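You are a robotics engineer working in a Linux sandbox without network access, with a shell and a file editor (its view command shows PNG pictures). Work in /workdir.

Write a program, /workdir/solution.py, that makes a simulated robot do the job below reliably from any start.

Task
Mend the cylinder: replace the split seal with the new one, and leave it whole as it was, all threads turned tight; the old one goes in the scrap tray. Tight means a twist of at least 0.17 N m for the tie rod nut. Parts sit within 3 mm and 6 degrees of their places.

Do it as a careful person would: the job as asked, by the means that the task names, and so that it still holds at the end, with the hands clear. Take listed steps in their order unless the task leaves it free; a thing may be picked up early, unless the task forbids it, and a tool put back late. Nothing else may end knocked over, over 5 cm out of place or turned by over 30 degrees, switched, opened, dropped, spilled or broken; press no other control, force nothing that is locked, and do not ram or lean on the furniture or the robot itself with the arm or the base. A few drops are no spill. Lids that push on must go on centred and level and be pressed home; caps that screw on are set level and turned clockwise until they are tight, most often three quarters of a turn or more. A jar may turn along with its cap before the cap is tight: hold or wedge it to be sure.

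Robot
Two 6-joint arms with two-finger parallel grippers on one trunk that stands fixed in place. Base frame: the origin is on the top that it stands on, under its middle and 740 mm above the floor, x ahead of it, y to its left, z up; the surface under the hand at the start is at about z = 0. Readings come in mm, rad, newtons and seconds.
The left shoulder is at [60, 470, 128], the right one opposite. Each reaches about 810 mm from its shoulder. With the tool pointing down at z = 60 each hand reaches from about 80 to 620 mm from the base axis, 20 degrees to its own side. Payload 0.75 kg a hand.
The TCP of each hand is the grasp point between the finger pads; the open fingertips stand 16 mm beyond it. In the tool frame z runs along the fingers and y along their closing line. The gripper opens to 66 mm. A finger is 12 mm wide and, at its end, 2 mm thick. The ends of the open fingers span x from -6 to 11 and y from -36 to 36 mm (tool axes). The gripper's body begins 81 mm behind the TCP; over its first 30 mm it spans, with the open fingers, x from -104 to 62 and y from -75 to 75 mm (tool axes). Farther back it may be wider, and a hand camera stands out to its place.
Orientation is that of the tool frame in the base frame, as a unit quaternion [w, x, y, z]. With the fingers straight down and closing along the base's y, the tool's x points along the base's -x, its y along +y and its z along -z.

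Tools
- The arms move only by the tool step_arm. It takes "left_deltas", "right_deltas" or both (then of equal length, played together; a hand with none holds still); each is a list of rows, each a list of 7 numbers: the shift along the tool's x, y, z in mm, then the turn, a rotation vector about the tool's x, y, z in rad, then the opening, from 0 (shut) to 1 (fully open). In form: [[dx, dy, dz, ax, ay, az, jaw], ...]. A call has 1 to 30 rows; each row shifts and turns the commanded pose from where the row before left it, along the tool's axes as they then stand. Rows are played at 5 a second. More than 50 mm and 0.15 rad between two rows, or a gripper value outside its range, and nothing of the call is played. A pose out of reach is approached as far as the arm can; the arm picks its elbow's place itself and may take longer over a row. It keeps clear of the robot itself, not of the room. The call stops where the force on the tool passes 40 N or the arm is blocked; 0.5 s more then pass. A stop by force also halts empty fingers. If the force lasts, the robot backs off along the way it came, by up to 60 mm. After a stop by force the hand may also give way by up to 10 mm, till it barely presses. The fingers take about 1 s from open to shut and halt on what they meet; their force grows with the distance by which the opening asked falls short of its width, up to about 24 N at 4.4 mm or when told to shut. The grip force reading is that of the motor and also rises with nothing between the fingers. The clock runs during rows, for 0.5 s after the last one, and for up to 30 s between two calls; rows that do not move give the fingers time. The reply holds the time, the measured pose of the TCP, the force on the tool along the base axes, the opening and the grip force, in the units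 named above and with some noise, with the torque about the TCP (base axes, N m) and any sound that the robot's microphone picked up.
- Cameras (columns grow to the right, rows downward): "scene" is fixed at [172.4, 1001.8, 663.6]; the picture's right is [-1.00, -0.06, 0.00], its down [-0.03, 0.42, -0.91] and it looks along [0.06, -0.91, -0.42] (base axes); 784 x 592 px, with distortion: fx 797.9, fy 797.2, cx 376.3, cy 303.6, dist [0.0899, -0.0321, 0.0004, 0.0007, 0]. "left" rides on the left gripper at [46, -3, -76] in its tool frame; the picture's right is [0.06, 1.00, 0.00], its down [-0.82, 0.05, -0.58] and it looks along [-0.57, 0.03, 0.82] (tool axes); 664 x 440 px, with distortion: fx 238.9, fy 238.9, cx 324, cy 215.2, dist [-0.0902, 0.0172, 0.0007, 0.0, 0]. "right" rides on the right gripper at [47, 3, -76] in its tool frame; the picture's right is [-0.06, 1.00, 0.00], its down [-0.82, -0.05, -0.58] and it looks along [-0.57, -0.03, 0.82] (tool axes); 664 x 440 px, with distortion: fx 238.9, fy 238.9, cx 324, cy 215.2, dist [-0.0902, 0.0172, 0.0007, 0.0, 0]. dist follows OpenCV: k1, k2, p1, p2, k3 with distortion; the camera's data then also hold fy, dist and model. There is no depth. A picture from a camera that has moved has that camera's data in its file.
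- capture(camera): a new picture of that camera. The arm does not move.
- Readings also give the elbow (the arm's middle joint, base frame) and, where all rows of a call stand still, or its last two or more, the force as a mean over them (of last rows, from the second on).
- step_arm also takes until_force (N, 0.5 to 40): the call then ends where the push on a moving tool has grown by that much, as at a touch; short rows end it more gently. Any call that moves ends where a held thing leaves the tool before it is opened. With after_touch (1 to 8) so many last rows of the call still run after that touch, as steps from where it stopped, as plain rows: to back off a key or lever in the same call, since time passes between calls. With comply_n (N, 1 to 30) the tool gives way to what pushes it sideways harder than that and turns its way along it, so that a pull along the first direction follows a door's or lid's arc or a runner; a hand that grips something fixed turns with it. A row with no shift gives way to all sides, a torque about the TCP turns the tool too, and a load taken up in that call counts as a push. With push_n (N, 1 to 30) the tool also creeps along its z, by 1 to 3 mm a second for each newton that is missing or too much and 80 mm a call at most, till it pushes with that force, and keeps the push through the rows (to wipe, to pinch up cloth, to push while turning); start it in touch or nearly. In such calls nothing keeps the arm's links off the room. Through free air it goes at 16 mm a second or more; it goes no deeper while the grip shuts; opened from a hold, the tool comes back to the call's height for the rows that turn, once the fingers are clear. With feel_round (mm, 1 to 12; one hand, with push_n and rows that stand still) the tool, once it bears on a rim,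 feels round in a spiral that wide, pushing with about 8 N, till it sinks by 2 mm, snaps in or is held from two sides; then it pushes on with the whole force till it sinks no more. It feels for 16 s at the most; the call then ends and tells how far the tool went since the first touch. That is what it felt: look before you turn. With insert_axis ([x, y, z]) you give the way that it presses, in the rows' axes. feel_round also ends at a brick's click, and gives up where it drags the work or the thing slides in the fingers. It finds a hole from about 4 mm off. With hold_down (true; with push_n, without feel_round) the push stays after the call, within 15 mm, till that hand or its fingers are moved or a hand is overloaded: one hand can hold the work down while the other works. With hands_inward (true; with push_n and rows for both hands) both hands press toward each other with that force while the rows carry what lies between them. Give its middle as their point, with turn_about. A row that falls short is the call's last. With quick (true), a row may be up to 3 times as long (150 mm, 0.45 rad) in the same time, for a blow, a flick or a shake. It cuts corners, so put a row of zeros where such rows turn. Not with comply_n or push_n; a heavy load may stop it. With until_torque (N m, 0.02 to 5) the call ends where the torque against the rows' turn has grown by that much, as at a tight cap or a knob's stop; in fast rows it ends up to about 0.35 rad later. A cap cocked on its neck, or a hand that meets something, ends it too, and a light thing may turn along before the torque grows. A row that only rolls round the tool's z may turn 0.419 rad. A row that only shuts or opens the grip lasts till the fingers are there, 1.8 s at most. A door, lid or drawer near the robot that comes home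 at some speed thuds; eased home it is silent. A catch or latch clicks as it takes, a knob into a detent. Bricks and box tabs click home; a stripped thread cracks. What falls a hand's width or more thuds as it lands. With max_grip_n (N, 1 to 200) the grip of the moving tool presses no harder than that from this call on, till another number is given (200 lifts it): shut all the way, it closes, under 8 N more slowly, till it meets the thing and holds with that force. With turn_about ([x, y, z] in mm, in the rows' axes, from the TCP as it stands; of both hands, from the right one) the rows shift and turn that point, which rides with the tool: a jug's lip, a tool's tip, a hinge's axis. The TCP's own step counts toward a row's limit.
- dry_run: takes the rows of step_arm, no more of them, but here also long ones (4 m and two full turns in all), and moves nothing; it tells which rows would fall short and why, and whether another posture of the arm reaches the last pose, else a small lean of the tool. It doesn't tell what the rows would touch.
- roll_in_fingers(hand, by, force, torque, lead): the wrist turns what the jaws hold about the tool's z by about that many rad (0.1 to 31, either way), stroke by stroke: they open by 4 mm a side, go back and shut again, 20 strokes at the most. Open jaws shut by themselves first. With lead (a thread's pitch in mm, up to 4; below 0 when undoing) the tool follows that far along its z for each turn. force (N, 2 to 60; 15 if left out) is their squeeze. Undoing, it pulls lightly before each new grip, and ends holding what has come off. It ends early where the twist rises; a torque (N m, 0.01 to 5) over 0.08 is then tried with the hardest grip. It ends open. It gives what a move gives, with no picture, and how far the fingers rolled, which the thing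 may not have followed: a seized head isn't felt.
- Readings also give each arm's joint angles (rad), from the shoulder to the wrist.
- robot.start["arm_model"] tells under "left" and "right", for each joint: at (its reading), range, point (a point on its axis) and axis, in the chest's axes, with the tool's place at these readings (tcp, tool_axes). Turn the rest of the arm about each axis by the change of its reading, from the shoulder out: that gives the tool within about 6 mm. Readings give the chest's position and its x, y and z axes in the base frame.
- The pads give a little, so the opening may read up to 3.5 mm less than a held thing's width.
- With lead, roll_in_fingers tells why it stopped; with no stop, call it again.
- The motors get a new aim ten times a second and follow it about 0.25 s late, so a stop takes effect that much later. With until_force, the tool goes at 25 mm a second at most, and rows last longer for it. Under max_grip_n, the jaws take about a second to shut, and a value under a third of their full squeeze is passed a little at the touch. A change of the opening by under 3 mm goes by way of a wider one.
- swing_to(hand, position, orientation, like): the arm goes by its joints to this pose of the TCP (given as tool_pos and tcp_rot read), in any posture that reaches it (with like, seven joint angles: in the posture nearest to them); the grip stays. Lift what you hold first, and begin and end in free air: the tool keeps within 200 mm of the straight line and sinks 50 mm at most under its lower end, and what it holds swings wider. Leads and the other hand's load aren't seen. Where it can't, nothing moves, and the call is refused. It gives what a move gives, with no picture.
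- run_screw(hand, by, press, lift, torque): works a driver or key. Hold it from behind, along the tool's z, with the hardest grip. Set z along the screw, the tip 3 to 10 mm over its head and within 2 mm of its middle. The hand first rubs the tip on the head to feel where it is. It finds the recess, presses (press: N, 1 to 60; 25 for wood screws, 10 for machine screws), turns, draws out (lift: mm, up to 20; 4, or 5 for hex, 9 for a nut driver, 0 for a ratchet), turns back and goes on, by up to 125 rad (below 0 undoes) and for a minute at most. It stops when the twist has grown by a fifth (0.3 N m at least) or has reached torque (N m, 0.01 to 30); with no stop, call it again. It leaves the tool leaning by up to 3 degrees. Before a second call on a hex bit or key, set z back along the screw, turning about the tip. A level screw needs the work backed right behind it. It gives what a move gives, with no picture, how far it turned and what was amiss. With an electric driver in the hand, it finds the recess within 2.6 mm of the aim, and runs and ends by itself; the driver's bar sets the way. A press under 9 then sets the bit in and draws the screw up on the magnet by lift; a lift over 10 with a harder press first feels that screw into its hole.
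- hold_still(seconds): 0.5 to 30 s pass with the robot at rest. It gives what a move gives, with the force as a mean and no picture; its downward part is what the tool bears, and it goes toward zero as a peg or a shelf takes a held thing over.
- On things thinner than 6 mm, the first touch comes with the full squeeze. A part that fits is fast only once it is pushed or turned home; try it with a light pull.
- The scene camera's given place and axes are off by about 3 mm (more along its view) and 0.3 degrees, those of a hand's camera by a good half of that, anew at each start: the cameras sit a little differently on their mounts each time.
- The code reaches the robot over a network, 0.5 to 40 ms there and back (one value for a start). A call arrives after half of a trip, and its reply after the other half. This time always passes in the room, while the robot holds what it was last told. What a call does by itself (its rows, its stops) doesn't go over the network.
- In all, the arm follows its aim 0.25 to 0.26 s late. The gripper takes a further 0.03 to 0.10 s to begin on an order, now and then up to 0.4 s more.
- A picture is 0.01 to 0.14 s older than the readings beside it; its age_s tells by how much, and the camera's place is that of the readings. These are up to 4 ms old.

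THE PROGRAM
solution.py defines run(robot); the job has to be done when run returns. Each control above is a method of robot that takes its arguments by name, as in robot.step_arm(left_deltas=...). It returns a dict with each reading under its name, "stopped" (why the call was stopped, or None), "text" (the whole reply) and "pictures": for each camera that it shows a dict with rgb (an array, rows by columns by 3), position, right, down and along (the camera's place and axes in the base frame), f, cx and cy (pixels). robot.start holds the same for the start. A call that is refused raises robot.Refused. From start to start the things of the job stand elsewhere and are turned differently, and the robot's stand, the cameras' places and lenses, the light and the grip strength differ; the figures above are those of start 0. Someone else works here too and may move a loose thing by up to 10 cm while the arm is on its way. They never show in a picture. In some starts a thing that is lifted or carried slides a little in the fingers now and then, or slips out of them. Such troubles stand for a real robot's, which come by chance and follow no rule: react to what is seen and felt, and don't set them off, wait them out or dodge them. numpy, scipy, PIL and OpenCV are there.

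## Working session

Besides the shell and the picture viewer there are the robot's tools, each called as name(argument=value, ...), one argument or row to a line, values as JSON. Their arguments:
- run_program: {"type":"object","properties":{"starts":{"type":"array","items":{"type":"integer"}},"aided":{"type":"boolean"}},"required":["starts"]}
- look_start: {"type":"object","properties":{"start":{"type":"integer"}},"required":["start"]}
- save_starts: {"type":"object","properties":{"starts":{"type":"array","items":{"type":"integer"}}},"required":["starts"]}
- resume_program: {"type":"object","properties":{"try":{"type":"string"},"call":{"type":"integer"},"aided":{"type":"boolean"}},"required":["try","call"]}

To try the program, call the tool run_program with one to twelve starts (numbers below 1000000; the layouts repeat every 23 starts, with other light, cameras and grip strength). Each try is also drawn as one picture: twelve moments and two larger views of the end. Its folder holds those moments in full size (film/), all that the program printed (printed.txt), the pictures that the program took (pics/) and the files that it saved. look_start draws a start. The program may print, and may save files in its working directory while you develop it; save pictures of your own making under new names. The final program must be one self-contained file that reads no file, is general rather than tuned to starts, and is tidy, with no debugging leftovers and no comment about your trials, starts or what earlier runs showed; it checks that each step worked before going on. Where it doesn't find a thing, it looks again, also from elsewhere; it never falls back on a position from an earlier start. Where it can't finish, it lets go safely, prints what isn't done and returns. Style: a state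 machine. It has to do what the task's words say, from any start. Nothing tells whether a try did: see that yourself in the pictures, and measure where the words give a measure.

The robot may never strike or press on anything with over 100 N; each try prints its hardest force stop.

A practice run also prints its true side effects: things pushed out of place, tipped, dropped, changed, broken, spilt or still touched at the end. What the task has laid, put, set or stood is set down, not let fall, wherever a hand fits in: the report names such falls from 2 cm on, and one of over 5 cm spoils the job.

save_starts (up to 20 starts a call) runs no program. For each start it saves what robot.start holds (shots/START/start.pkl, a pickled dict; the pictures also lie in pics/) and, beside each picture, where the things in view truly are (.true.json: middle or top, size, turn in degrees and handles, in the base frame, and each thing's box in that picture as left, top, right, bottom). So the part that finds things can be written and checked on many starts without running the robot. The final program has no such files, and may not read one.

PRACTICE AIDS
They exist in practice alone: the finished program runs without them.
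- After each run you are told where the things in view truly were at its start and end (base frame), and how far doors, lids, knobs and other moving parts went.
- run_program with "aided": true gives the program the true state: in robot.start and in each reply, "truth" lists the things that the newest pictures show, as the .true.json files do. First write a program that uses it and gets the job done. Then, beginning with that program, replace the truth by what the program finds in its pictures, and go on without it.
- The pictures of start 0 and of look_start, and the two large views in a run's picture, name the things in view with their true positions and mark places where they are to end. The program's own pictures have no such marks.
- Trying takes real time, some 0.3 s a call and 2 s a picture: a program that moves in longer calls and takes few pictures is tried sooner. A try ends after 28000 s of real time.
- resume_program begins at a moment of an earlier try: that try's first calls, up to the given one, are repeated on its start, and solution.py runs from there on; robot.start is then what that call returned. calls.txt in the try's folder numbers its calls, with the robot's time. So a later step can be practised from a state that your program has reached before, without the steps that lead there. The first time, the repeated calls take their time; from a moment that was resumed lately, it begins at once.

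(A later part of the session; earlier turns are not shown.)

resume_program(
  try="025_start94",
  call=513,
  aided=true,
)

```text
start 94: the program crashed; ended at 940 s after 0 calls; force stops 2, the hardest at 49 N; side effects: none; picture: runs/026_start94/film.png
truly, at the start (base frame, mm): piston rod middle [243.0, -100.0, 98.0], turned -90.0 degrees; new seal middle [183.0, 10.0, 7.0], turned 108.0 degrees; cylinder barrel middle [243.0, -100.0, 74.0], turned -90.0 degrees; cylinder head middle [237.0, -100.0, 129.0], turned -90.0 degrees; tie rod nut middle [215.0, -72.0, 143.0], turned -90.0 degrees; tie rod nut middle [271.0, -72.0, 143.0], turned -90.0 degrees; tie rod nut middle [215.0, -128.0, 143.0], turned -90.0 degrees; tie rod nut middle [271.0, -128.0, 143.0], turned -90.0 degrees; scrap tray top [206.0, -347.0, 4.0], turned 132.0 degrees; bellows cup middle [348.0, 445.0, 15.0], turned -90.0 degrees; bellows cup middle [348.0, 510.0, 15.0], turned -90.0 degrees; brass stem nut middle [278.0, 445.0, 7.0], turned -90.0 degrees; brass stem nut middle [278.0, 510.0, 7.0], turned -90.0 degrees; backing plate middle [206.0, 450.0, 16.0], turned -90.0 degrees; bellows cup middle [348.0, 380.0, 15.0], turned -90.0 degrees; brass stem nut middle [278.0, 380.0, 7.0], turned -90.0 degrees
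truly, at the end (base frame, mm): piston rod middle [300.0, -340.0, 17.0], turned 33.0 degrees; new seal middle [178.0, 4.0, 7.0], turned 110.0 degrees; cylinder barrel middle [243.0, -100.0, 74.0], turned -73.0 degrees; cylinder head middle [413.0, -398.0, 20.0], turned -164.0 degrees; tie rod nut middle [350.0, -362.0, 11.0], turned 125.0 degrees; tie rod nut middle [120.0, -183.0, 11.0], turned -109.0 degrees; tie rod nut middle [334.0, -292.0, 11.0], turned -94.0 degrees; tie rod nut middle [432.0, -346.0, 11.0], turned 133.0 degrees; split seal middle [279.0, -314.0, 24.0], turned 51.0 degrees; scrap tray top [202.0, -350.0, 4.0], turned 132.0 degrees; backing plate middle [206.0, 450.0, 16.0], turned -90.0 degrees; brass stem nut middle [278.0, 380.0, 7.0], turned -90.0 degrees; brass stem nut middle [278.0, 445.0, 7.0], turned -90.0 degrees; plate rest middle [206.0, 450.0, 6.0], turned -90.0 degrees; bellows cup middle [348.0, 380.0, 15.0], turned -90.0 degrees; bellows cup middle [348.0, 445.0, 15.0], turned -90.0 degrees
Traceback (most recent call last):
  File "solution.py", line 2277, in run
    R=Spy(robot); Job(R).run()
                  ~~~^^^
  File "solution.py", line 1727, in __init__
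    self.cell = Cell(robot)
                ~~~~^^^^^^^
  File "solution.py", line 1170, in __init__
    self.arms = [Arm(robot, side) for side in ("left", "right")]
                 ~~~^^^^^^^^^^^^^
  File "solution.py", line 617, in __init__
    self.mount = inv(self.tool) @ View(robot.start["pictures"][side]).reported
                                       ~~~~~~~~~~~~~~~~~~~~~~~^^^^^^
KeyError: 'left'
```

resume_program(
  try="025_start99",
  call=364,
  aided=true,
)

```text
start 99: the program crashed; ended at 708 s after 0 calls; force stops 0; side effects: cy barrel on the floor; cy worn seal was dropped, not set down; picture: runs/027_start99/film.png
truly, at the start (base frame, mm): piston rod middle [243.0, -100.0, 98.0], turned -90.0 degrees; new seal middle [135.0, -40.0, 7.0], turned 106.0 degrees; cylinder barrel middle [243.0, -100.0, 74.0], turned -90.0 degrees; cylinder head middle [237.0, -100.0, 129.0], turned -90.0 degrees; tie rod nut middle [215.0, -72.0, 143.0], turned -90.0 degrees; tie rod nut middle [271.0, -72.0, 143.0], turned -90.0 degrees; tie rod nut middle [215.0, -128.0, 143.0], turned -90.0 degrees; tie rod nut middle [271.0, -128.0, 143.0], turned -90.0 degrees; scrap tray top [203.0, -309.0, 4.0], turned -122.0 degrees; bellows cup middle [348.0, 445.0, 15.0], turned -90.0 degrees; bellows cup middle [348.0, 510.0, 15.0], turned -90.0 degrees; bellows cup middle [348.0, 380.0, 15.0], turned -90.0 degrees; brass stem nut middle [278.0, 445.0, 7.0], turned -90.0 degrees; brass stem nut middle [278.0, 510.0, 7.0], turned -90.0 degrees; brass stem nut middle [278.0, 380.0, 7.0], turned -90.0 degrees; backing plate middle [206.0, 450.0, 16.0], turned -90.0 degrees
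truly, at the end (base frame, mm): piston rod middle [243.0, -100.0, 98.0], turned -90.0 degrees; new seal middle [135.0, -40.0, 7.0], turned 106.0 degrees; cylinder head middle [319.0, -551.0, 20.0], turned -169.0 degrees; tie rod nut middle [333.0, -436.0, 11.0], turned 179.0 degrees; tie rod nut middle [108.0, -165.0, 11.0], turned -106.0 degrees; tie rod nut middle [320.0, -363.0, 11.0], turned -108.0 degrees; tie rod nut middle [64.0, -225.0, 11.0], turned -127.0 degrees; split seal middle [242.0, -100.0, 57.0], turned -97.0 degrees; scrap tray top [203.0, -309.0, 4.0], turned -122.0 degrees; leaflet middle [449.0, -85.0, 133.0], turned -91.0 degrees; backing plate middle [206.0, 450.0, 16.0], turned -90.0 degrees; brass stem nut middle [278.0, 380.0, 7.0], turned -90.0 degrees; brass stem nut middle [278.0, 445.0, 7.0], turned -90.0 degrees; scrap tray middle [203.0, -309.0, 11.0], turned -122.0 degrees; plate rest middle [206.0, 450.0, 6.0], turned -90.0 degrees; bellows cup middle [348.0, 380.0, 15.0], turned -90.0 degrees
Traceback (most recent call last):
  File "solution.py", line 2277, in run
    R=Spy(robot); Job(R).run()
                  ~~~^^^
  File "solution.py", line 1727, in __init__
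    self.cell = Cell(robot)
                ~~~~^^^^^^^
  File "solution.py", line 1170, in __init__
    self.arms = [Arm(robot, side) for side in ("left", "right")]
                 ~~~^^^^^^^^^^^^^
  File "solution.py", line 617, in __init__
    self.mount = inv(self.tool) @ View(robot.start["pictures"][side]).reported
                                       ~~~~~~~~~~~~~~~~~~~~~~~^^^^^^
KeyError: 'left'
```

resume_program(
  try="025_start92",
  call=403,
  aided=true,
)

```text
start 92: the program crashed; ended at 769 s after 0 calls; force stops 0; side effects: none; picture: runs/028_start92/film.png
truly, at the start (base frame, mm): piston rod middle [243.0, 0.0, 98.0], turned -90.0 degrees; new seal middle [122.0, -71.0, 7.0], turned -128.0 degrees; cylinder barrel middle [243.0, 0.0, 74.0], turned -90.0 degrees; cylinder head middle [237.0, 0.0, 129.0], turned -90.0 degrees; tie rod nut middle [215.0, 28.0, 143.0], turned -90.0 degrees; tie rod nut middle [271.0, 28.0, 143.0], turned -90.0 degrees; tie rod nut middle [215.0, -28.0, 143.0], turned -90.0 degrees; tie rod nut middle [271.0, -28.0, 143.0], turned -90.0 degrees; scrap tray top [262.0, -176.0, 4.0], turned -56.0 degrees; scrap tray middle [262.0, -176.0, 11.0], turned -56.0 degrees; yellow-capped suction cup middle [68.0, -230.0, 22.0], turned -80.0 degrees; leaflet middle [571.0, -73.0, 133.0], turned -101.0 degrees
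truly, at the end (base frame, mm): piston rod middle [243.0, 0.0, 98.0], turned -90.0 degrees; new seal middle [153.0, -90.0, 7.0], turned -116.0 degrees; cylinder barrel middle [327.0, 160.0, 40.0], turned -49.0 degrees; cylinder head middle [134.0, 93.0, 20.0], turned -94.0 degrees; tie rod nut middle [262.0, 72.0, 21.0], turned -52.0 degrees; tie rod nut middle [235.0, 144.0, 11.0], turned -73.0 degrees; tie rod nut middle [371.0, -120.0, 11.0], turned -179.0 degrees; tie rod nut middle [374.0, -255.0, 11.0], turned -105.0 degrees; split seal middle [259.0, -171.0, 11.0], turned -121.0 degrees; scrap tray top [262.0, -176.0, 4.0], turned -56.0 degrees; yellow-capped suction cup middle [68.0, -230.0, 22.0], turned -80.0 degrees; scrap tray middle [262.0, -176.0, 11.0], turned -56.0 degrees; brass stem nut middle [278.0, 480.0, 7.0], turned -90.0 degrees; bellows cup middle [348.0, 480.0, 15.0], turned -90.0 degrees; backing plate middle [206.0, 550.0, 16.0], turned -90.0 degrees; brass stem nut middle [278.0, 545.0, 7.0], turned -90.0 degrees
Traceback (most recent call last):
  File "solution.py", line 2277, in run
    R=Spy(robot); Job(R).run()
                  ~~~^^^
  File "solution.py", line 1727, in __init__
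    self.cell = Cell(robot)
                ~~~~^^^^^^^
  File "solution.py", line 1170, in __init__
    self.arms = [Arm(robot, side) for side in ("left", "right")]
                 ~~~^^^^^^^^^^^^^
  File "solution.py", line 617, in __init__
    self.mount = inv(self.tool) @ View(robot.start["pictures"][side]).reported
                                       ~~~~~~~~~~~~~~~~~~~~~~~^^^^^^
KeyError: 'left'
```

```bash
cd /workdir; ls; cat dev/hook.py; wc -l src/*.py
```

```text
dev
pics
runs
shots
solution.py
src
start0
tools
v
import pickle, os, sys, time, types, io
np.set_printoptions(suppress=True,linewidth=220,precision=1)
LOG=open('log.txt','w',buffering=1)
def log(*a): print(*a,file=LOG)
DEG=np.array([1,1,1,57.3,57.3,57.3])
RESUME=None
class Spy:
    def __init__(s,robot,n=0): s.r=robot; s.n=n; s.start=robot.start; s.Refused=robot.Refused; s.truth=robot.start.get('truth'); s.t=0; s.calls=open('replies.txt','w',buffering=1); s.pic=None
    def __getattr__(s,k):
        if k.startswith('__'): raise AttributeError(k)
        def f(**kw):
            s.n+=1; r=getattr(s.r,k)(**kw)
            if k=='capture': s.truth=r.get('truth'); s.pic=r['pictures'][kw['camera']]
            s.t=r.get('time_s',s.t); side='left' if 'left_deltas' in kw or kw.get('hand')=='left' else 'right'
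            extra=[l for l in r['text'].split('\n') if not l.startswith(('left_','right_','chest','time_s','left joints','right joints','stops so far'))]
            if k!='capture' and extra: log('   !',s.n,[e[:150] for e in extra])
            print(s.n,s.t,k,{a:(b if not a.endswith('deltas') else len(b)) for a,b in kw.items()},side,*([r.get(side+x) for x in ('_tool_pos','_ft_force','_moment','_width','_grasp_force')] if k!='capture' else []),file=s.calls)
            return r
        return f
    def true(s,name,near=None):
        L=[t for t in s.truth or [] if name in t['name'] and 'centre' in t]
        if near is not None: L=sorted(L,key=lambda t:np.linalg.norm(np.array(t['centre'])-near))[:1]
        return [(t['centre'][:2],t['foot_top_z'],t['yaw'],t['tilt']) for t in L]
KINDS={k:v for k,v in list(globals().items()) if k.endswith('_KIND')}
def register():
    G=register.__globals__
    class M(types.ModuleType):
        def __getattr__(s,k):
            try: return G[k]
            except KeyError: raise AttributeError(k)
    sys.modules[G['__name__']]=M(G['__name__'])
class P(pickle.Pickler):
    def persistent_id(s,o):
        if isinstance(o,Spy): return 'robot'
        if isinstance(o,Kind): return next(k for k,v in KINDS.items() if v is o)
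        if isinstance(o,Enum): return f'{type(o).__name__}.{o.name}'
class U(pickle.Unpickler):
    def persistent_load(s,k): return R if k=='robot' else eval(k)
    def find_class(s,m,n): return globals()[n] if n in ('Job','Cell','Planner','Part','Arm','Chain','PoseError','Room') else super().find_class(m,n)
def dump(o,name):
    import gzip
    with gzip.open(name,'wb',1) as f: P(f).dump(o)
def undump(name):
    import gzip
    return U(gzip.open(name,'rb')).load()
def tname(p): return p.name if p.kind is not NUT_KIND else 'nut'
def wrap(cls,name):
    def deco(f):
        old=getattr(cls,name); setattr(cls,name,lambda *a,**k: f(old,*a,**k))
    return deco
def shift(cell): return getattr(cell,'shift',np.zeros(3))
def world(cell,T): return np.r_[T[:3,3]+shift(cell),np.degrees([yaw_of(T),lean_of(T)])]
@wrap(Job,'step')
def _(old,job,state):
    for a in job.cell.arms: a.reply=None
    job.cell.fixtures.field=None
    dump((job,state),f'state{R.n}.pkl') if state is not State.CHOOSE else None
    if state is not State.CHOOSE: log(f'== {state.name} {job.part and job.part.name} call {R.n} t {R.t} cpu {time.process_time():.0f}')
    n=len(job.failures); new=old(job,state)
    if len(job.failures)>n: log('   FAILED ->',new.name)
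    return new
_print=print
def print(*a,**k):
    if 'file' not in k: _print('   PRINT',*a,file=LOG)
    _print(*a,**k)
@wrap(Cell,'see_cylinder')
def _(old,cell,view):
    ok=old(cell,view); t=R.true('piston rod')
    if ok and t: cell.shift=np.r_[np.array(t[0][0])-cell.cylinder[:2,3],0]
    log('  cylinder',ok and cell.cylinder[:3,3],ok and np.degrees(yaw_of(cell.cylinder)),t); return ok
FITS=[]
_Fit=Fit.__init__
def _init(s,*a,**k): _Fit(s,*a,**k); FITS.append(s)
Fit.__init__=_init
def fits():
    r=' '.join(f'{f.support:.2f}/{f.count}' for f in FITS) if len(FITS)<5 else ' '.join(f'{f.support*100:.0f}' for f in FITS[:-1])+f' {FITS[-1].support:.2f}/{FITS[-1].count}'; FITS.clear(); return r
@wrap(Cell,'sight')
def _(old,cell,*a,**k):
    t=cell.arm.tool; FITS.clear(); p=cell.held; h=p and p.in_hand
    try: return old(cell,*a,**k)
    finally:
        a_=cell.arm
        log('  sight',R.n,a_.side[0],fits(),'fix',difference(a_.tool,t)*DEG,'at',a_.tool[:3,3]+shift(cell),*(('load',world(cell,cell.load),'slid',difference(p.in_hand,h)*DEG,R.true(tname(p),cell.load[:3,3])) if p else ()))
        pic=dict(R.pic); pic['rgb']=cv2.imencode('.png',np.asarray(pic['rgb']))[1]
        pickle.dump((pic,a_.tool@a_.mount,a_.tool,a_.opening,cell.cylinder,[(q.name,q.where.name,q.pose if q is not p else cell.load) for q in cell.parts],R.truth),open(f'view{R.n}.pkl','wb'))
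@wrap(Cell,'see_standing')
def _(old,cell,views,part,reach):
    FITS.clear(); ok=old(cell,views,part,reach); log('  standing',part.name,ok,fits(),world(cell,part.pose),R.true(tname(part),part.pose[:3,3]),part.port); return ok
@wrap(Cell,'see_mounted')
def _(old,cell,view,part,*a):
    FITS.clear(); r=old(cell,view,part,*a); FF=FITS[:]; log('  mounted',part.name,fits(),r,'rise %.1f'%part.rise,difference(max(FF,key=lambda f:f.support).pose,part.home)*DEG,R.true(tname(part),part.home[:3,3]),R.true('piston rod')); return r
@wrap(Cell,'see_tray')
def _(old,cell,*a):
    ok=old(cell,*a); log('  tray',ok,ok and world(cell,cell.tray),R.true('tray')); return ok
@wrap(Cell,'see_in_tray')
def _(old,cell,*a):
    FITS.clear(); ok=old(cell,*a); log('  in tray',ok,fits(),R.true('split'),R.true('tray')); return ok
@wrap(Cell,'travel')
def _(old,cell,goal):
    n=R.n; old(cell,goal); log('  travel',cell.arm.side[0],n,R.n,goal[:3,3]+shift(cell),'heading %.0f'%np.degrees(yaw_of(goal)),'q',np.round(cell.arm.angles,2).tolist(),'miss',difference(cell.arm.tool,goal)[:3])
@wrap(Arm,'settle')
def _(old,arm,goal,point=(0,0,0),*a,**k):
    n=R.n; ok=old(arm,goal,point,*a,**k); log('  settle',ok,R.n-n,difference(arm.tool@pose(point),goal@pose(point))*DEG); return ok
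@wrap(Arm,'move')
def _(old,arm,goal,*a,**k):
    try: old(arm,goal,*a,**k)
    finally:
        if k.get('touching'): log('  move',R.n,'z %.1f'%goal[2,3],'miss',difference(arm.tool,goal)*DEG,'F',arm.force)
@wrap(Arm,'roll')
def _(old,arm,angle,*a,**k):
    r=old(arm,angle,*a,**k)
    if arm.jaw==0: log('  roll',R.n,'%.2f %.2f M %.2f w %.1f g %.1f'%(angle,r,arm.moment[2],arm.opening,arm.grip_force),arm.tool[:3,3])
    return r
@wrap(Cell,'take')
def _(old,cell,part):
    try: old(cell,part)
    finally: log('  take',R.n,cell.arm.opening,cell.arm.grip_force,part.in_hand is not None and apply(part.in_hand,Z*part.kind.contact))
Job.distrust_grip=False
def run(robot):
    global R
    register()
    if 'arm_model' in robot.start:
        R=Spy(robot); Job(R).run()
    else:
        name,n,*stop=next(l for l in open('/workdir/dev/resume.txt') if l.split()[0].split('start')[-1]==os.getcwd().split('start')[-1]).split(); R=Spy(robot,int(n)); job,state=undump(f'/workdir/runs/{name}/state{n}.pkl')
        for _ in range(job.STEPS):
            state=job.step(state)
            if state is State.DONE or stop and state.name==stop[0] and stop[1] in job.part.name: break
    log('END',R.n,R.t,time.process_time())
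    86 src/a_geometry.py
   336 src/b_vision.py
    62 src/c_models.py
   324 src/d_arm.py
   102 src/e_bench.py
    98 src/f_search.py
   461 src/g_cell.py
   209 src/h_plan.py
   458 src/i_job.py
  2136 total
```

```bash
cd /workdir; cat src/i_job.py
```

```text
# --------------------------------------------------------------------------------------
# The job, as a state machine
# --------------------------------------------------------------------------------------


class State(Enum):
    SURVEY = auto()     # find the cylinder, the new seal, the tray and the free room
    CHOOSE = auto()     # pick the part whose turn it is
    UNSCREW = auto()    # turn a nut off its thread
    GRIP = auto()       # take hold of a part on the cylinder
    LIFT = auto()       # lift the held part clear, and see where it is to go
    PUT_BACK = auto()   # lower it again, because the piston rod has come with it
    PARK = auto()       # set it down on the bench
    SCRAP = auto()      # lay it in the scrap tray
    FETCH = auto()      # pick a part up from the bench
    FIT = auto()        # put it on the cylinder
    SCREW = auto()      # run a nut down to its seat
    TIGHTEN = auto()    # turn a nut tight
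    SEARCH = auto()     # look for a part that is not where it was
    RECOVER = auto()    # get the hand free after a step that failed
    GIVE_UP = auto()
    FINISH = auto()
    DONE = auto()


class Job:
    SWING = 2.85                # how far the wrist turns each way in a stroke
    TIGHT, ENOUGH = 0.215, 0.3  # twists as read, with the wrist's friction: the least to accept, and the most to give
    TUG = 15.0                  # a pull that is more than the friction of the arm
    PATIENCE, STEPS = 12, 400   # the most failures with one part, and the most steps in all

    def __init__(self, robot):
        self.cell = Cell(robot)
        self.planner = Planner(self.cell)
        self.part, self.surveyed, self.failures = None, False, []
        self.distrust_grip = False

    def run(self):
        state = State.SURVEY
        for _ in range(self.STEPS):
            state = self.step(state)
            if state is State.DONE:
                return
        self.step(State.GIVE_UP)
        self.step(State.FINISH)

    def step(self, state):
        """Does the work of one state and gives the next."""
        try:
            return getattr(self, state.name.lower())()
        except (Trouble, self.cell.robot.Refused) as trouble:
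            onward = self.setback(trouble, State.RECOVER)
            return {State.GIVE_UP: State.FINISH, State.FINISH: State.DONE}.get(state, onward)

    def setback(self, what, state):
        """Notes a failure. Gives the state with which to go on, unless the part has failed too often."""
        print(f"Setback: {what}.")
        self.failures.append(self.part)
        return State.GIVE_UP if self.is_hopeless(self.part) else state

    def is_hopeless(self, part):
        return self.failures.count(part) >= self.PATIENCE

    # Finding things

    def survey(self):
        cell = self.cell
        for arm in cell.arms:
            cell.hover(arm, 400, 300)
            if not arm.calibrate(View(cell.robot.start["pictures"][arm.side])) and not arm.calibrate(arm.look()):
                raise Trouble(f"the {arm.side} camera does not show its fingers")
        views = [View(reply["pictures"]["scene"]) for reply in (cell.robot.start, cell.robot.capture(camera="scene"))]
        views = [view for view in views if cell.see_cylinder(view)][-1:]
        if not views and not any([cell.see_cylinder(arm.look()) for arm in cell.tour()]):
            raise Trouble("the cylinder is not found")
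        self.list_parts()
        views += [cell.sight(35) for _ in cell.tour()]
        further = self.views_around(cell.cylinder)
        while not self.see_supplies(views):
            cell.map_bench(views)
            views.append(next(further, None))
            if views[-1] is None:
                raise Trouble(f"the {'scrap tray' if cell.tray is None else 'new seal'} is not found")
        cell.map_bench(views)
        self.planner.reserve(self.old_seal, self.new_seal)
        self.surveyed = True
        return State.CHOOSE

    def see_supplies(self, views):
        """Looks for the new seal and the scrap tray, as far as they are not known. Tells whether both now are."""
        cell = self.cell
        seal = self.new_seal.where is Where.ON_BENCH or cell.see_standing(views, self.new_seal, 450)
        tray = cell.tray is not None or cell.see_tray(views, cell.cylinder, 500)
        return seal and tray

    def list_parts(self):
        cylinder = self.cell.cylinder
        self.nuts = [Part(f"{rank} nut", NUT_KIND, cylinder, TIE_RODS[corner])
                     for rank, corner in (("first", 0), ("second", 2), ("third", 1), ("fourth", 3))]
        self.head, self.barrel = Part("head", HEAD_KIND, cylinder), Part("barrel", BARREL_KIND, cylinder)
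        self.old_seal, self.new_seal = Part("split seal", OLD_SEAL_KIND, cylinder), Part("new seal", NEW_SEAL_KIND, cylinder)
        self.new_seal.where = Where.LOST
        self.cell.parts = [*self.nuts, self.head, self.barrel, self.old_seal, self.new_seal]

    def views_around(self, place):
        """Views down on the bench, from over a place and from ever farther round it."""
        for offset in (np.zeros(2), *circle(130, 4), *circle(280, 8)):
            found = self.planner.viewpoint(pose([*offset, 0]) @ place)
            if found:
                arm, tool = found
                self.cell.use(arm)
                self.cell.travel(tool)
                yield self.cell.sight(20)

    def search(self):
        cell, part = self.cell, self.part
        for view in self.views_around(part.pose):
            if apart(part.pose, part.home) < 120 and cell.see_mounted(view, part, (0, part.kind.rest, *part.kind.gates)):
                return State.CHOOSE
            if part is self.old_seal and cell.see_in_tray(view, part):
                part.where = Where.SCRAPPED
                return State.CHOOSE
            if cell.see_standing([view], part, 450):
                return State.CHOOSE
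        raise Trouble(f"the {part.name} is not found")

    # The order of the work

    def pending(self):
        """The parts that still need work, in the order of the work, each with the state that begins it."""
        work = [(part, State.SEARCH) for part in self.cell.parts if part.where is Where.LOST]
        if self.old_seal.where is Where.MOUNTED:
            work += [(part, State.UNSCREW if part.kind is NUT_KIND else State.GRIP)
                     for part in (*self.nuts, self.head, self.barrel, self.old_seal) if part.where is Where.MOUNTED]
        for part in (self.old_seal, self.new_seal, self.barrel, self.head, *self.nuts):
            if part.where in (Where.ON_BENCH, Where.HELD):
                work.append((part, State.FETCH if part.where is Where.ON_BENCH else State.LIFT))
            elif part.where is Where.MOUNTED and part.rise > 0:
                work.append((part, State.SCREW if part.kind is NUT_KIND else State.GRIP))
        return work + [(nut, State.TIGHTEN) for nut in self.nuts if not nut.tight]

    def choose(self):
        for part, state in self.pending():
            if not self.is_hopeless(part):
                self.part = part
                return state
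        return State.FINISH

    # Working at the cylinder

    def way_in(self, part, heading):
        """The tool's poses over the cylinder, and just clear of a part on it; a leaning hand comes from behind."""
        grip = part.grip(part.pose, heading)
        back = rot(Z * heading) @ X * (35 if part.kind.tilt > 0.5 else 0)
        return pose(Z * (OVER_ROD - grip[2, 3]) - back) @ grip, raised(grip, part.clear)

    def reach_in(self, part):
        """Brings the open fingers round a part on the cylinder, unless they are there."""
        cell, arm = self.cell, self.cell.arm
        heading = yaw_of(arm.tool)
        if np.linalg.norm(difference(part.grip(part.pose, heading), arm.tool)[:3]) > 8:
            grip = self.planner.removal(part)
            arm, heading = grip.arm, grip.heading
            cell.use(arm)
            arm.set_jaw(part.kind.opening)
            high, near = self.way_in(part, heading)
            cell.travel(high)
            cell.sight(20, needed=True)
            for share in (0.5, 1) if high[2, 3] - near[2, 3] > 60 else (1,):
                arm.move(between(high, near, share), 10)
                view = cell.sight(needed=True)
            if part.rise > 0:
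                self.measure(view, part)
            arm.settle(near, part.kind.pad, (0.9, 0.9, 6))
            self.descend(part.grip(part.pose, heading), part)
        arm.settle(part.grip(part.pose, heading), part.kind.pad)

    def descend(self, grip, part):
        """Lowers the open fingers round a part, and makes sure that they have not landed on something."""
        arm = self.cell.arm
        arm.move(grip, 5, touching=True)
        if arm.tool[2, 3] > grip[2, 3] + 10:
            raise Trouble(f"the fingers do not go down round the {part.name}")

    def measure(self, view, part):
        """Takes from a view how far a part stands over its seat."""
        rises = (0, THREAD / 2, THREAD) if part.kind is NUT_KIND else (part.rise,)
        if not self.cell.see_mounted(view, part, rises):
            part.where = Where.LOST
            raise Trouble(f"the {part.name} is not seen on the cylinder")

    def draw_back(self, part):
        """Takes the open fingers off a part on the cylinder. Gives the view from just over it."""
        arm = self.cell.arm
        high, near = self.way_in(part, yaw_of(arm.tool))
        arm.move(near, 6, touching=True)
        view = self.cell.sight()
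        arm.move(high, 12)
        return view

    def regrip(self, nut, twist):
        """Turns the open fingers round a nut until the wrist has a twist, and shuts them on it."""
        arm = self.cell.arm
        arm.relax(nut.grip(nut.pose, yaw_of(arm.tool)))
        arm.roll(twist - arm.twist)
        arm.set_jaw(0)
        self.check_grip(nut)

    def turn(self, nut, angle, **options):
        """Turns the gripped nut, clockwise for a positive angle. Tells how far it has gone along its thread."""
        turned = self.cell.arm.roll(angle, **options)
        self.check_grip(nut)
        return turned * PITCH / (2 * np.pi)

    def check_grip(self, nut):
        if not self.cell.holds(nut):
            nut.where = Where.LOST
            raise Trouble(f"the fingers are {self.cell.arm.opening:.0f} mm apart, not on the {nut.name}")

    def unscrew(self):
        cell, nut = self.cell, self.part
        self.reach_in(nut)
        arm, rise, nut.tight = cell.arm, nut.rise, False
        for _ in range(12):
            self.regrip(nut, self.SWING)
            rise += self.turn(nut, -2 * self.SWING)
            nut.pose = raised(nut.home, min(rise, THREAD))
            if rise > THREAD + 0.4:
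                break
            arm.set_jaw(nut.kind.opening)
        cell.take(nut)
        start = arm.tool
        arm.move(raised(start, 11), 4, touching=True)
        if arm.force[2] < -self.TUG and arm.tool[2, 3] < start[2, 3] + 7:
            arm.move(start, 4, touching=True)
            cell.let_go(Where.MOUNTED, raised(nut.home, THREAD / 2), nut.kind.opening)
            raise Trouble(f"the {nut.name} is still on its thread")
        return State.LIFT

    def grip(self):
        cell, part = self.cell, self.part
        self.reach_in(part)
        cell.sight()
        cell.arm.settle(part.grip(part.pose, yaw_of(cell.arm.tool)), part.kind.pad, (0.8, 0.8, 1.5))
        cell.take(part)
        return State.LIFT

    def lift(self):
        cell, part, arm = self.cell, self.part, self.cell.arm
        if cell.load_is_over_seat:
            heading = yaw_of(arm.tool)
            for rise in (*sorted(part.kind.gates)[:-1], part.kind.hover):
                if rise > cell.load_rise + 8:
                    arm.move(part.carried_to(raised(part.home, rise), heading), 5, touching=True)
                    view = cell.sight()
                    if part is self.old_seal and rise == part.kind.gates[1] and cell.rod_follows(view):
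                        return self.setback("the piston rod has come up with the seal", State.PUT_BACK)
        else:
            cell.rise(max(0, 40 - cell.load[2, 3]), 8)
            cell.sight()
        if self.distrust_grip:
            return State.PARK
        if part is self.old_seal:
            return State.SCRAP if self.planner.at_tray(part, arm) else State.PARK
        if self.old_seal.where is Where.MOUNTED or self.planner.fitting(part) is None:
            return State.PARK
        return State.FIT

    def put_back(self):
        cell, part, arm = self.cell, self.part, self.cell.arm
        arm.move(raised(part.taken_at, 20), 5, touching=True)
        cell.sight()
        arm.settle(raised(part.taken_at, 20), part.kind.pad, (0.5, 0.5, 3))
        arm.move(raised(part.taken_at, -5), 3, touching=True)
        if arm.tool[2, 3] > part.taken_at[2, 3] + 5:
            return self.setback("the piston rod does not go back to its seat", State.PUT_BACK)
        cell.let_go(Where.MOUNTED, part.home, part.kind.opening)
        self.draw_back(part)
        return State.CHOOSE

    def fit(self):
        cell, part, arm, kind = self.cell, self.part, self.cell.arm, self.part.kind
        heading = self.planner.fitting(part)

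        def goal(rise):
            return part.carried_to(raised(part.home, rise), None if kind is HEAD_KIND else heading)

        def passes(gate, press):
            """Lines the part up over a narrow place and lowers it through; after the last one, to its seat."""
            arm.move(goal(gate + 6), 6, touching=gate != kind.gates[0])
            cell.sight(needed=True)
            arm.settle(goal(gate + 6), part.in_hand[:3, 3], (0.6, 0.6, 3))
            if gate - 12 > kind.rest:
                arm.move(goal(gate - 12), 4, touching=True)
                if cell.load_rise > gate - 4 or gate != kind.gates[-1]:
                    return cell.load_rise < gate - 4
            arm.move(goal(kind.rest - press), 3, touching=True)
            cell.sight()
            return cell.load_rise < kind.rest + 3
        cell.travel(goal(kind.hover + 4))
        cell.sight(20, needed=True)
        if self.planner.fitting(part) is None:
            return self.setback(f"the {part.name} has swung in the fingers", State.PARK)
        for gate in kind.gates:
            if not any(passes(gate, press) for press in (4.5, 7, 9)):
                raise Trouble(f"the {part.name} sticks {cell.load_rise:.0f} mm over its seat")
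        cell.let_go(Where.MOUNTED, raised(part.home, kind.rest), kind.opening)
        if kind is not NUT_KIND:
            self.measure(self.draw_back(part), part)
            if part.rise > 0:
                return self.setback(f"the {part.name} stands {part.rise:.0f} mm over its seat", State.CHOOSE)
        return State.CHOOSE

    def screw(self):
        cell, nut = self.cell, self.part
        self.reach_in(nut)
        arm, before = cell.arm, nut.rise
        for _ in range(9):
            self.regrip(nut, -self.SWING)
            sunk = self.turn(nut, 2 * self.SWING, until_torque=0.17)
            seated = bool(arm.stopped)
            nut.pose = raised(nut.home, max(0.1, nut.rise - sunk))
            arm.set_jaw(nut.kind.opening)
            if seated:
                break
        self.measure(self.draw_back(nut), nut)
        if nut.rise > 0:
            return self.setback(f"the {nut.name} has stopped {nut.rise:.0f} mm over its seat",
                                State.SCREW if nut.rise < before - 1.5 else State.UNSCREW)
        return State.CHOOSE

    def tighten(self):
        """Turns a nut in small steps until the twist is enough or has stopped growing."""
        cell, nut = self.cell, self.part
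        self.reach_in(nut)
        arm, twists = cell.arm, []
        self.regrip(nut, -1.0)
        while arm.twist < self.SWING - 0.15 and sum(twist > 0.16 for twist in twists) < 6:
            self.turn(nut, 0.1, pause=3)
            twists.append(arm.moment @ -arm.tool[:3, 2])
            if sum(twists[-2:]) / 2 > self.ENOUGH:
                break
        nut.tight = sum(sorted(twists)[-2:]) / 2 > self.TIGHT
        arm.set_jaw(nut.kind.opening)
        self.draw_back(nut)
        if not nut.tight:
            return self.setback(f"the twist on the {nut.name} has only reached {max(twists):.2f} N m",
                                State.TIGHTEN if max(twists) > 0.16 else State.SCREW)
        return State.CHOOSE

    # Working at the bench

    def park(self):
        cell, part, arm = self.cell, self.part, self.cell.arm
        spot, heading = self.planner.parking(part)
        cell.travel(part.lowered_on(spot + Z * 25, heading))
        cell.sight()
        arm.move(part.lowered_on(spot - Z * 5, heading), 5, touching=True)
        hull = apply(cell.load, part.hull)
        if hull[:, 2].min() > 7:
            cell.fixtures.add(hull)
            raise Trouble(f"the {part.name} does not come down on the bench")
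        cell.let_go(Where.ON_BENCH, part.at_rest(cell.load), wide_opening(part))
        self.distrust_grip = False
        cell.rise(part.clear + 25)
        if not cell.see_standing([cell.sight()], part, 60):
            part.where = Where.LOST
        return State.CHOOSE

    def scrap(self):
        cell, seal, arm = self.cell, self.part, self.cell.arm
        grip = self.planner.at_tray(seal, arm)

        def goal(height):
            return seal.lowered_on(cell.tray[:3, 3] + Z * (TRAY_FLOOR + height), grip.heading, grip.tilt)
        cell.travel(goal(40))
        if not cell.tray_is_there(cell.sight()):
            if not any(cell.see_tray([view], cell.tray, 200) for view in self.views_around(cell.tray)):
                raise Trouble("the scrap tray is not found")
            return self.setback("the scrap tray has been moved", State.LIFT)
        arm.move(goal(1), 5, touching=True)
        cell.let_go(Where.SCRAPPED, cell.load, FULL_OPENING)
        cell.rise(45)
        if not cell.see_in_tray(cell.sight(), seal):
            seal.where = Where.LOST
        return State.CHOOSE

    def fetch(self):
        cell, part = self.cell, self.part
        grip = self.planner.fetching(part, part.pose) or self.planner.shifting(part)
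        if not grip:
            part.where = Where.LOST
            raise Trouble(f"neither hand can get at the {part.name}")
        arm, planned, pad = grip.arm, part.pose, part.hold(part.pose)[1]

        def goal(height):
            turned = wrapped(azimuth(part.pose) - azimuth(planned)) if lying(planned) else 0
            return raised(part.grip(part.pose, grip.heading + turned, grip.tilt), height)
        cell.use(arm)
        arm.set_jaw(wide_opening(part))
        for approach, height in ((cell.travel, part.clear + 35), (lambda tool: arm.move(tool, 8), part.clear)):
            approach(goal(height))
            if not cell.see_standing([cell.sight()], part, 130):
                part.where = Where.LOST
            if part.where is Where.LOST or apart(part.pose, planned) > 12 or part.pose[:3, 2] @ planned[:3, 2] < 0.95:
                return self.setback(f"the {part.name} is not as it was last seen", State.CHOOSE)
        arm.settle(goal(part.clear), pad, (0.9, 0.9, 6))
        self.descend(goal(0), part)
        arm.settle(goal(0), pad, (0.7, 0.7, 2))
        cell.take(part)
        return State.LIFT

    # Ending

    def recover(self):
        cell, part, arm = self.cell, self.part, self.cell.arm
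        if not self.surveyed:
            return State.SURVEY
        arm.relax()
        self.distrust_grip = bool(cell.held) and cell.holds(part)
        if self.distrust_grip:
            return State.LIFT
        if cell.held:
            cell.lose()
        arm.set_jaw(max(arm.jaw, part.kind.opening))
        height = OVER_ROD if apart(arm.tool, cell.cylinder) < 50 else 70
        arm.move(raised(arm.tool, max(0, height - arm.tool[2, 3])), 8, touching=True)
        return State.CHOOSE

    def give_up(self):
        """Frees the hand. The rest of the job goes on only if it is the split seal that could not be scrapped."""
        cell, part = self.cell, self.part
        if cell.held and cell.holds(part) and not (cell.load_is_over_seat and cell.load_rise < part.kind.gates[0]):
            self.park()
        elif cell.held:
            cell.lose()
        elif part:
            cell.arm.set_jaw(max(cell.arm.jaw, part.kind.opening))
        if part and part is self.old_seal and apart(part.pose, part.home) > 60:
            return State.CHOOSE
        return State.FINISH

    def finish(self):
        if not self.surveyed:
            print("Not done: the cylinder has not been touched.")
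            return State.DONE
        work = dict(reversed(self.pending()))
        if work:
            print("Not done: " + ", ".join(f"{part.name} ({state.name.lower()})" for part, state in work.items()))
        else:
            print("The cylinder has its new seal and is whole and tight; the split seal is in the scrap tray.")
        for arm in self.cell.arms:
            self.cell.withdraw(arm)
        return State.DONE


def run(robot):
    Job(robot).run()
```

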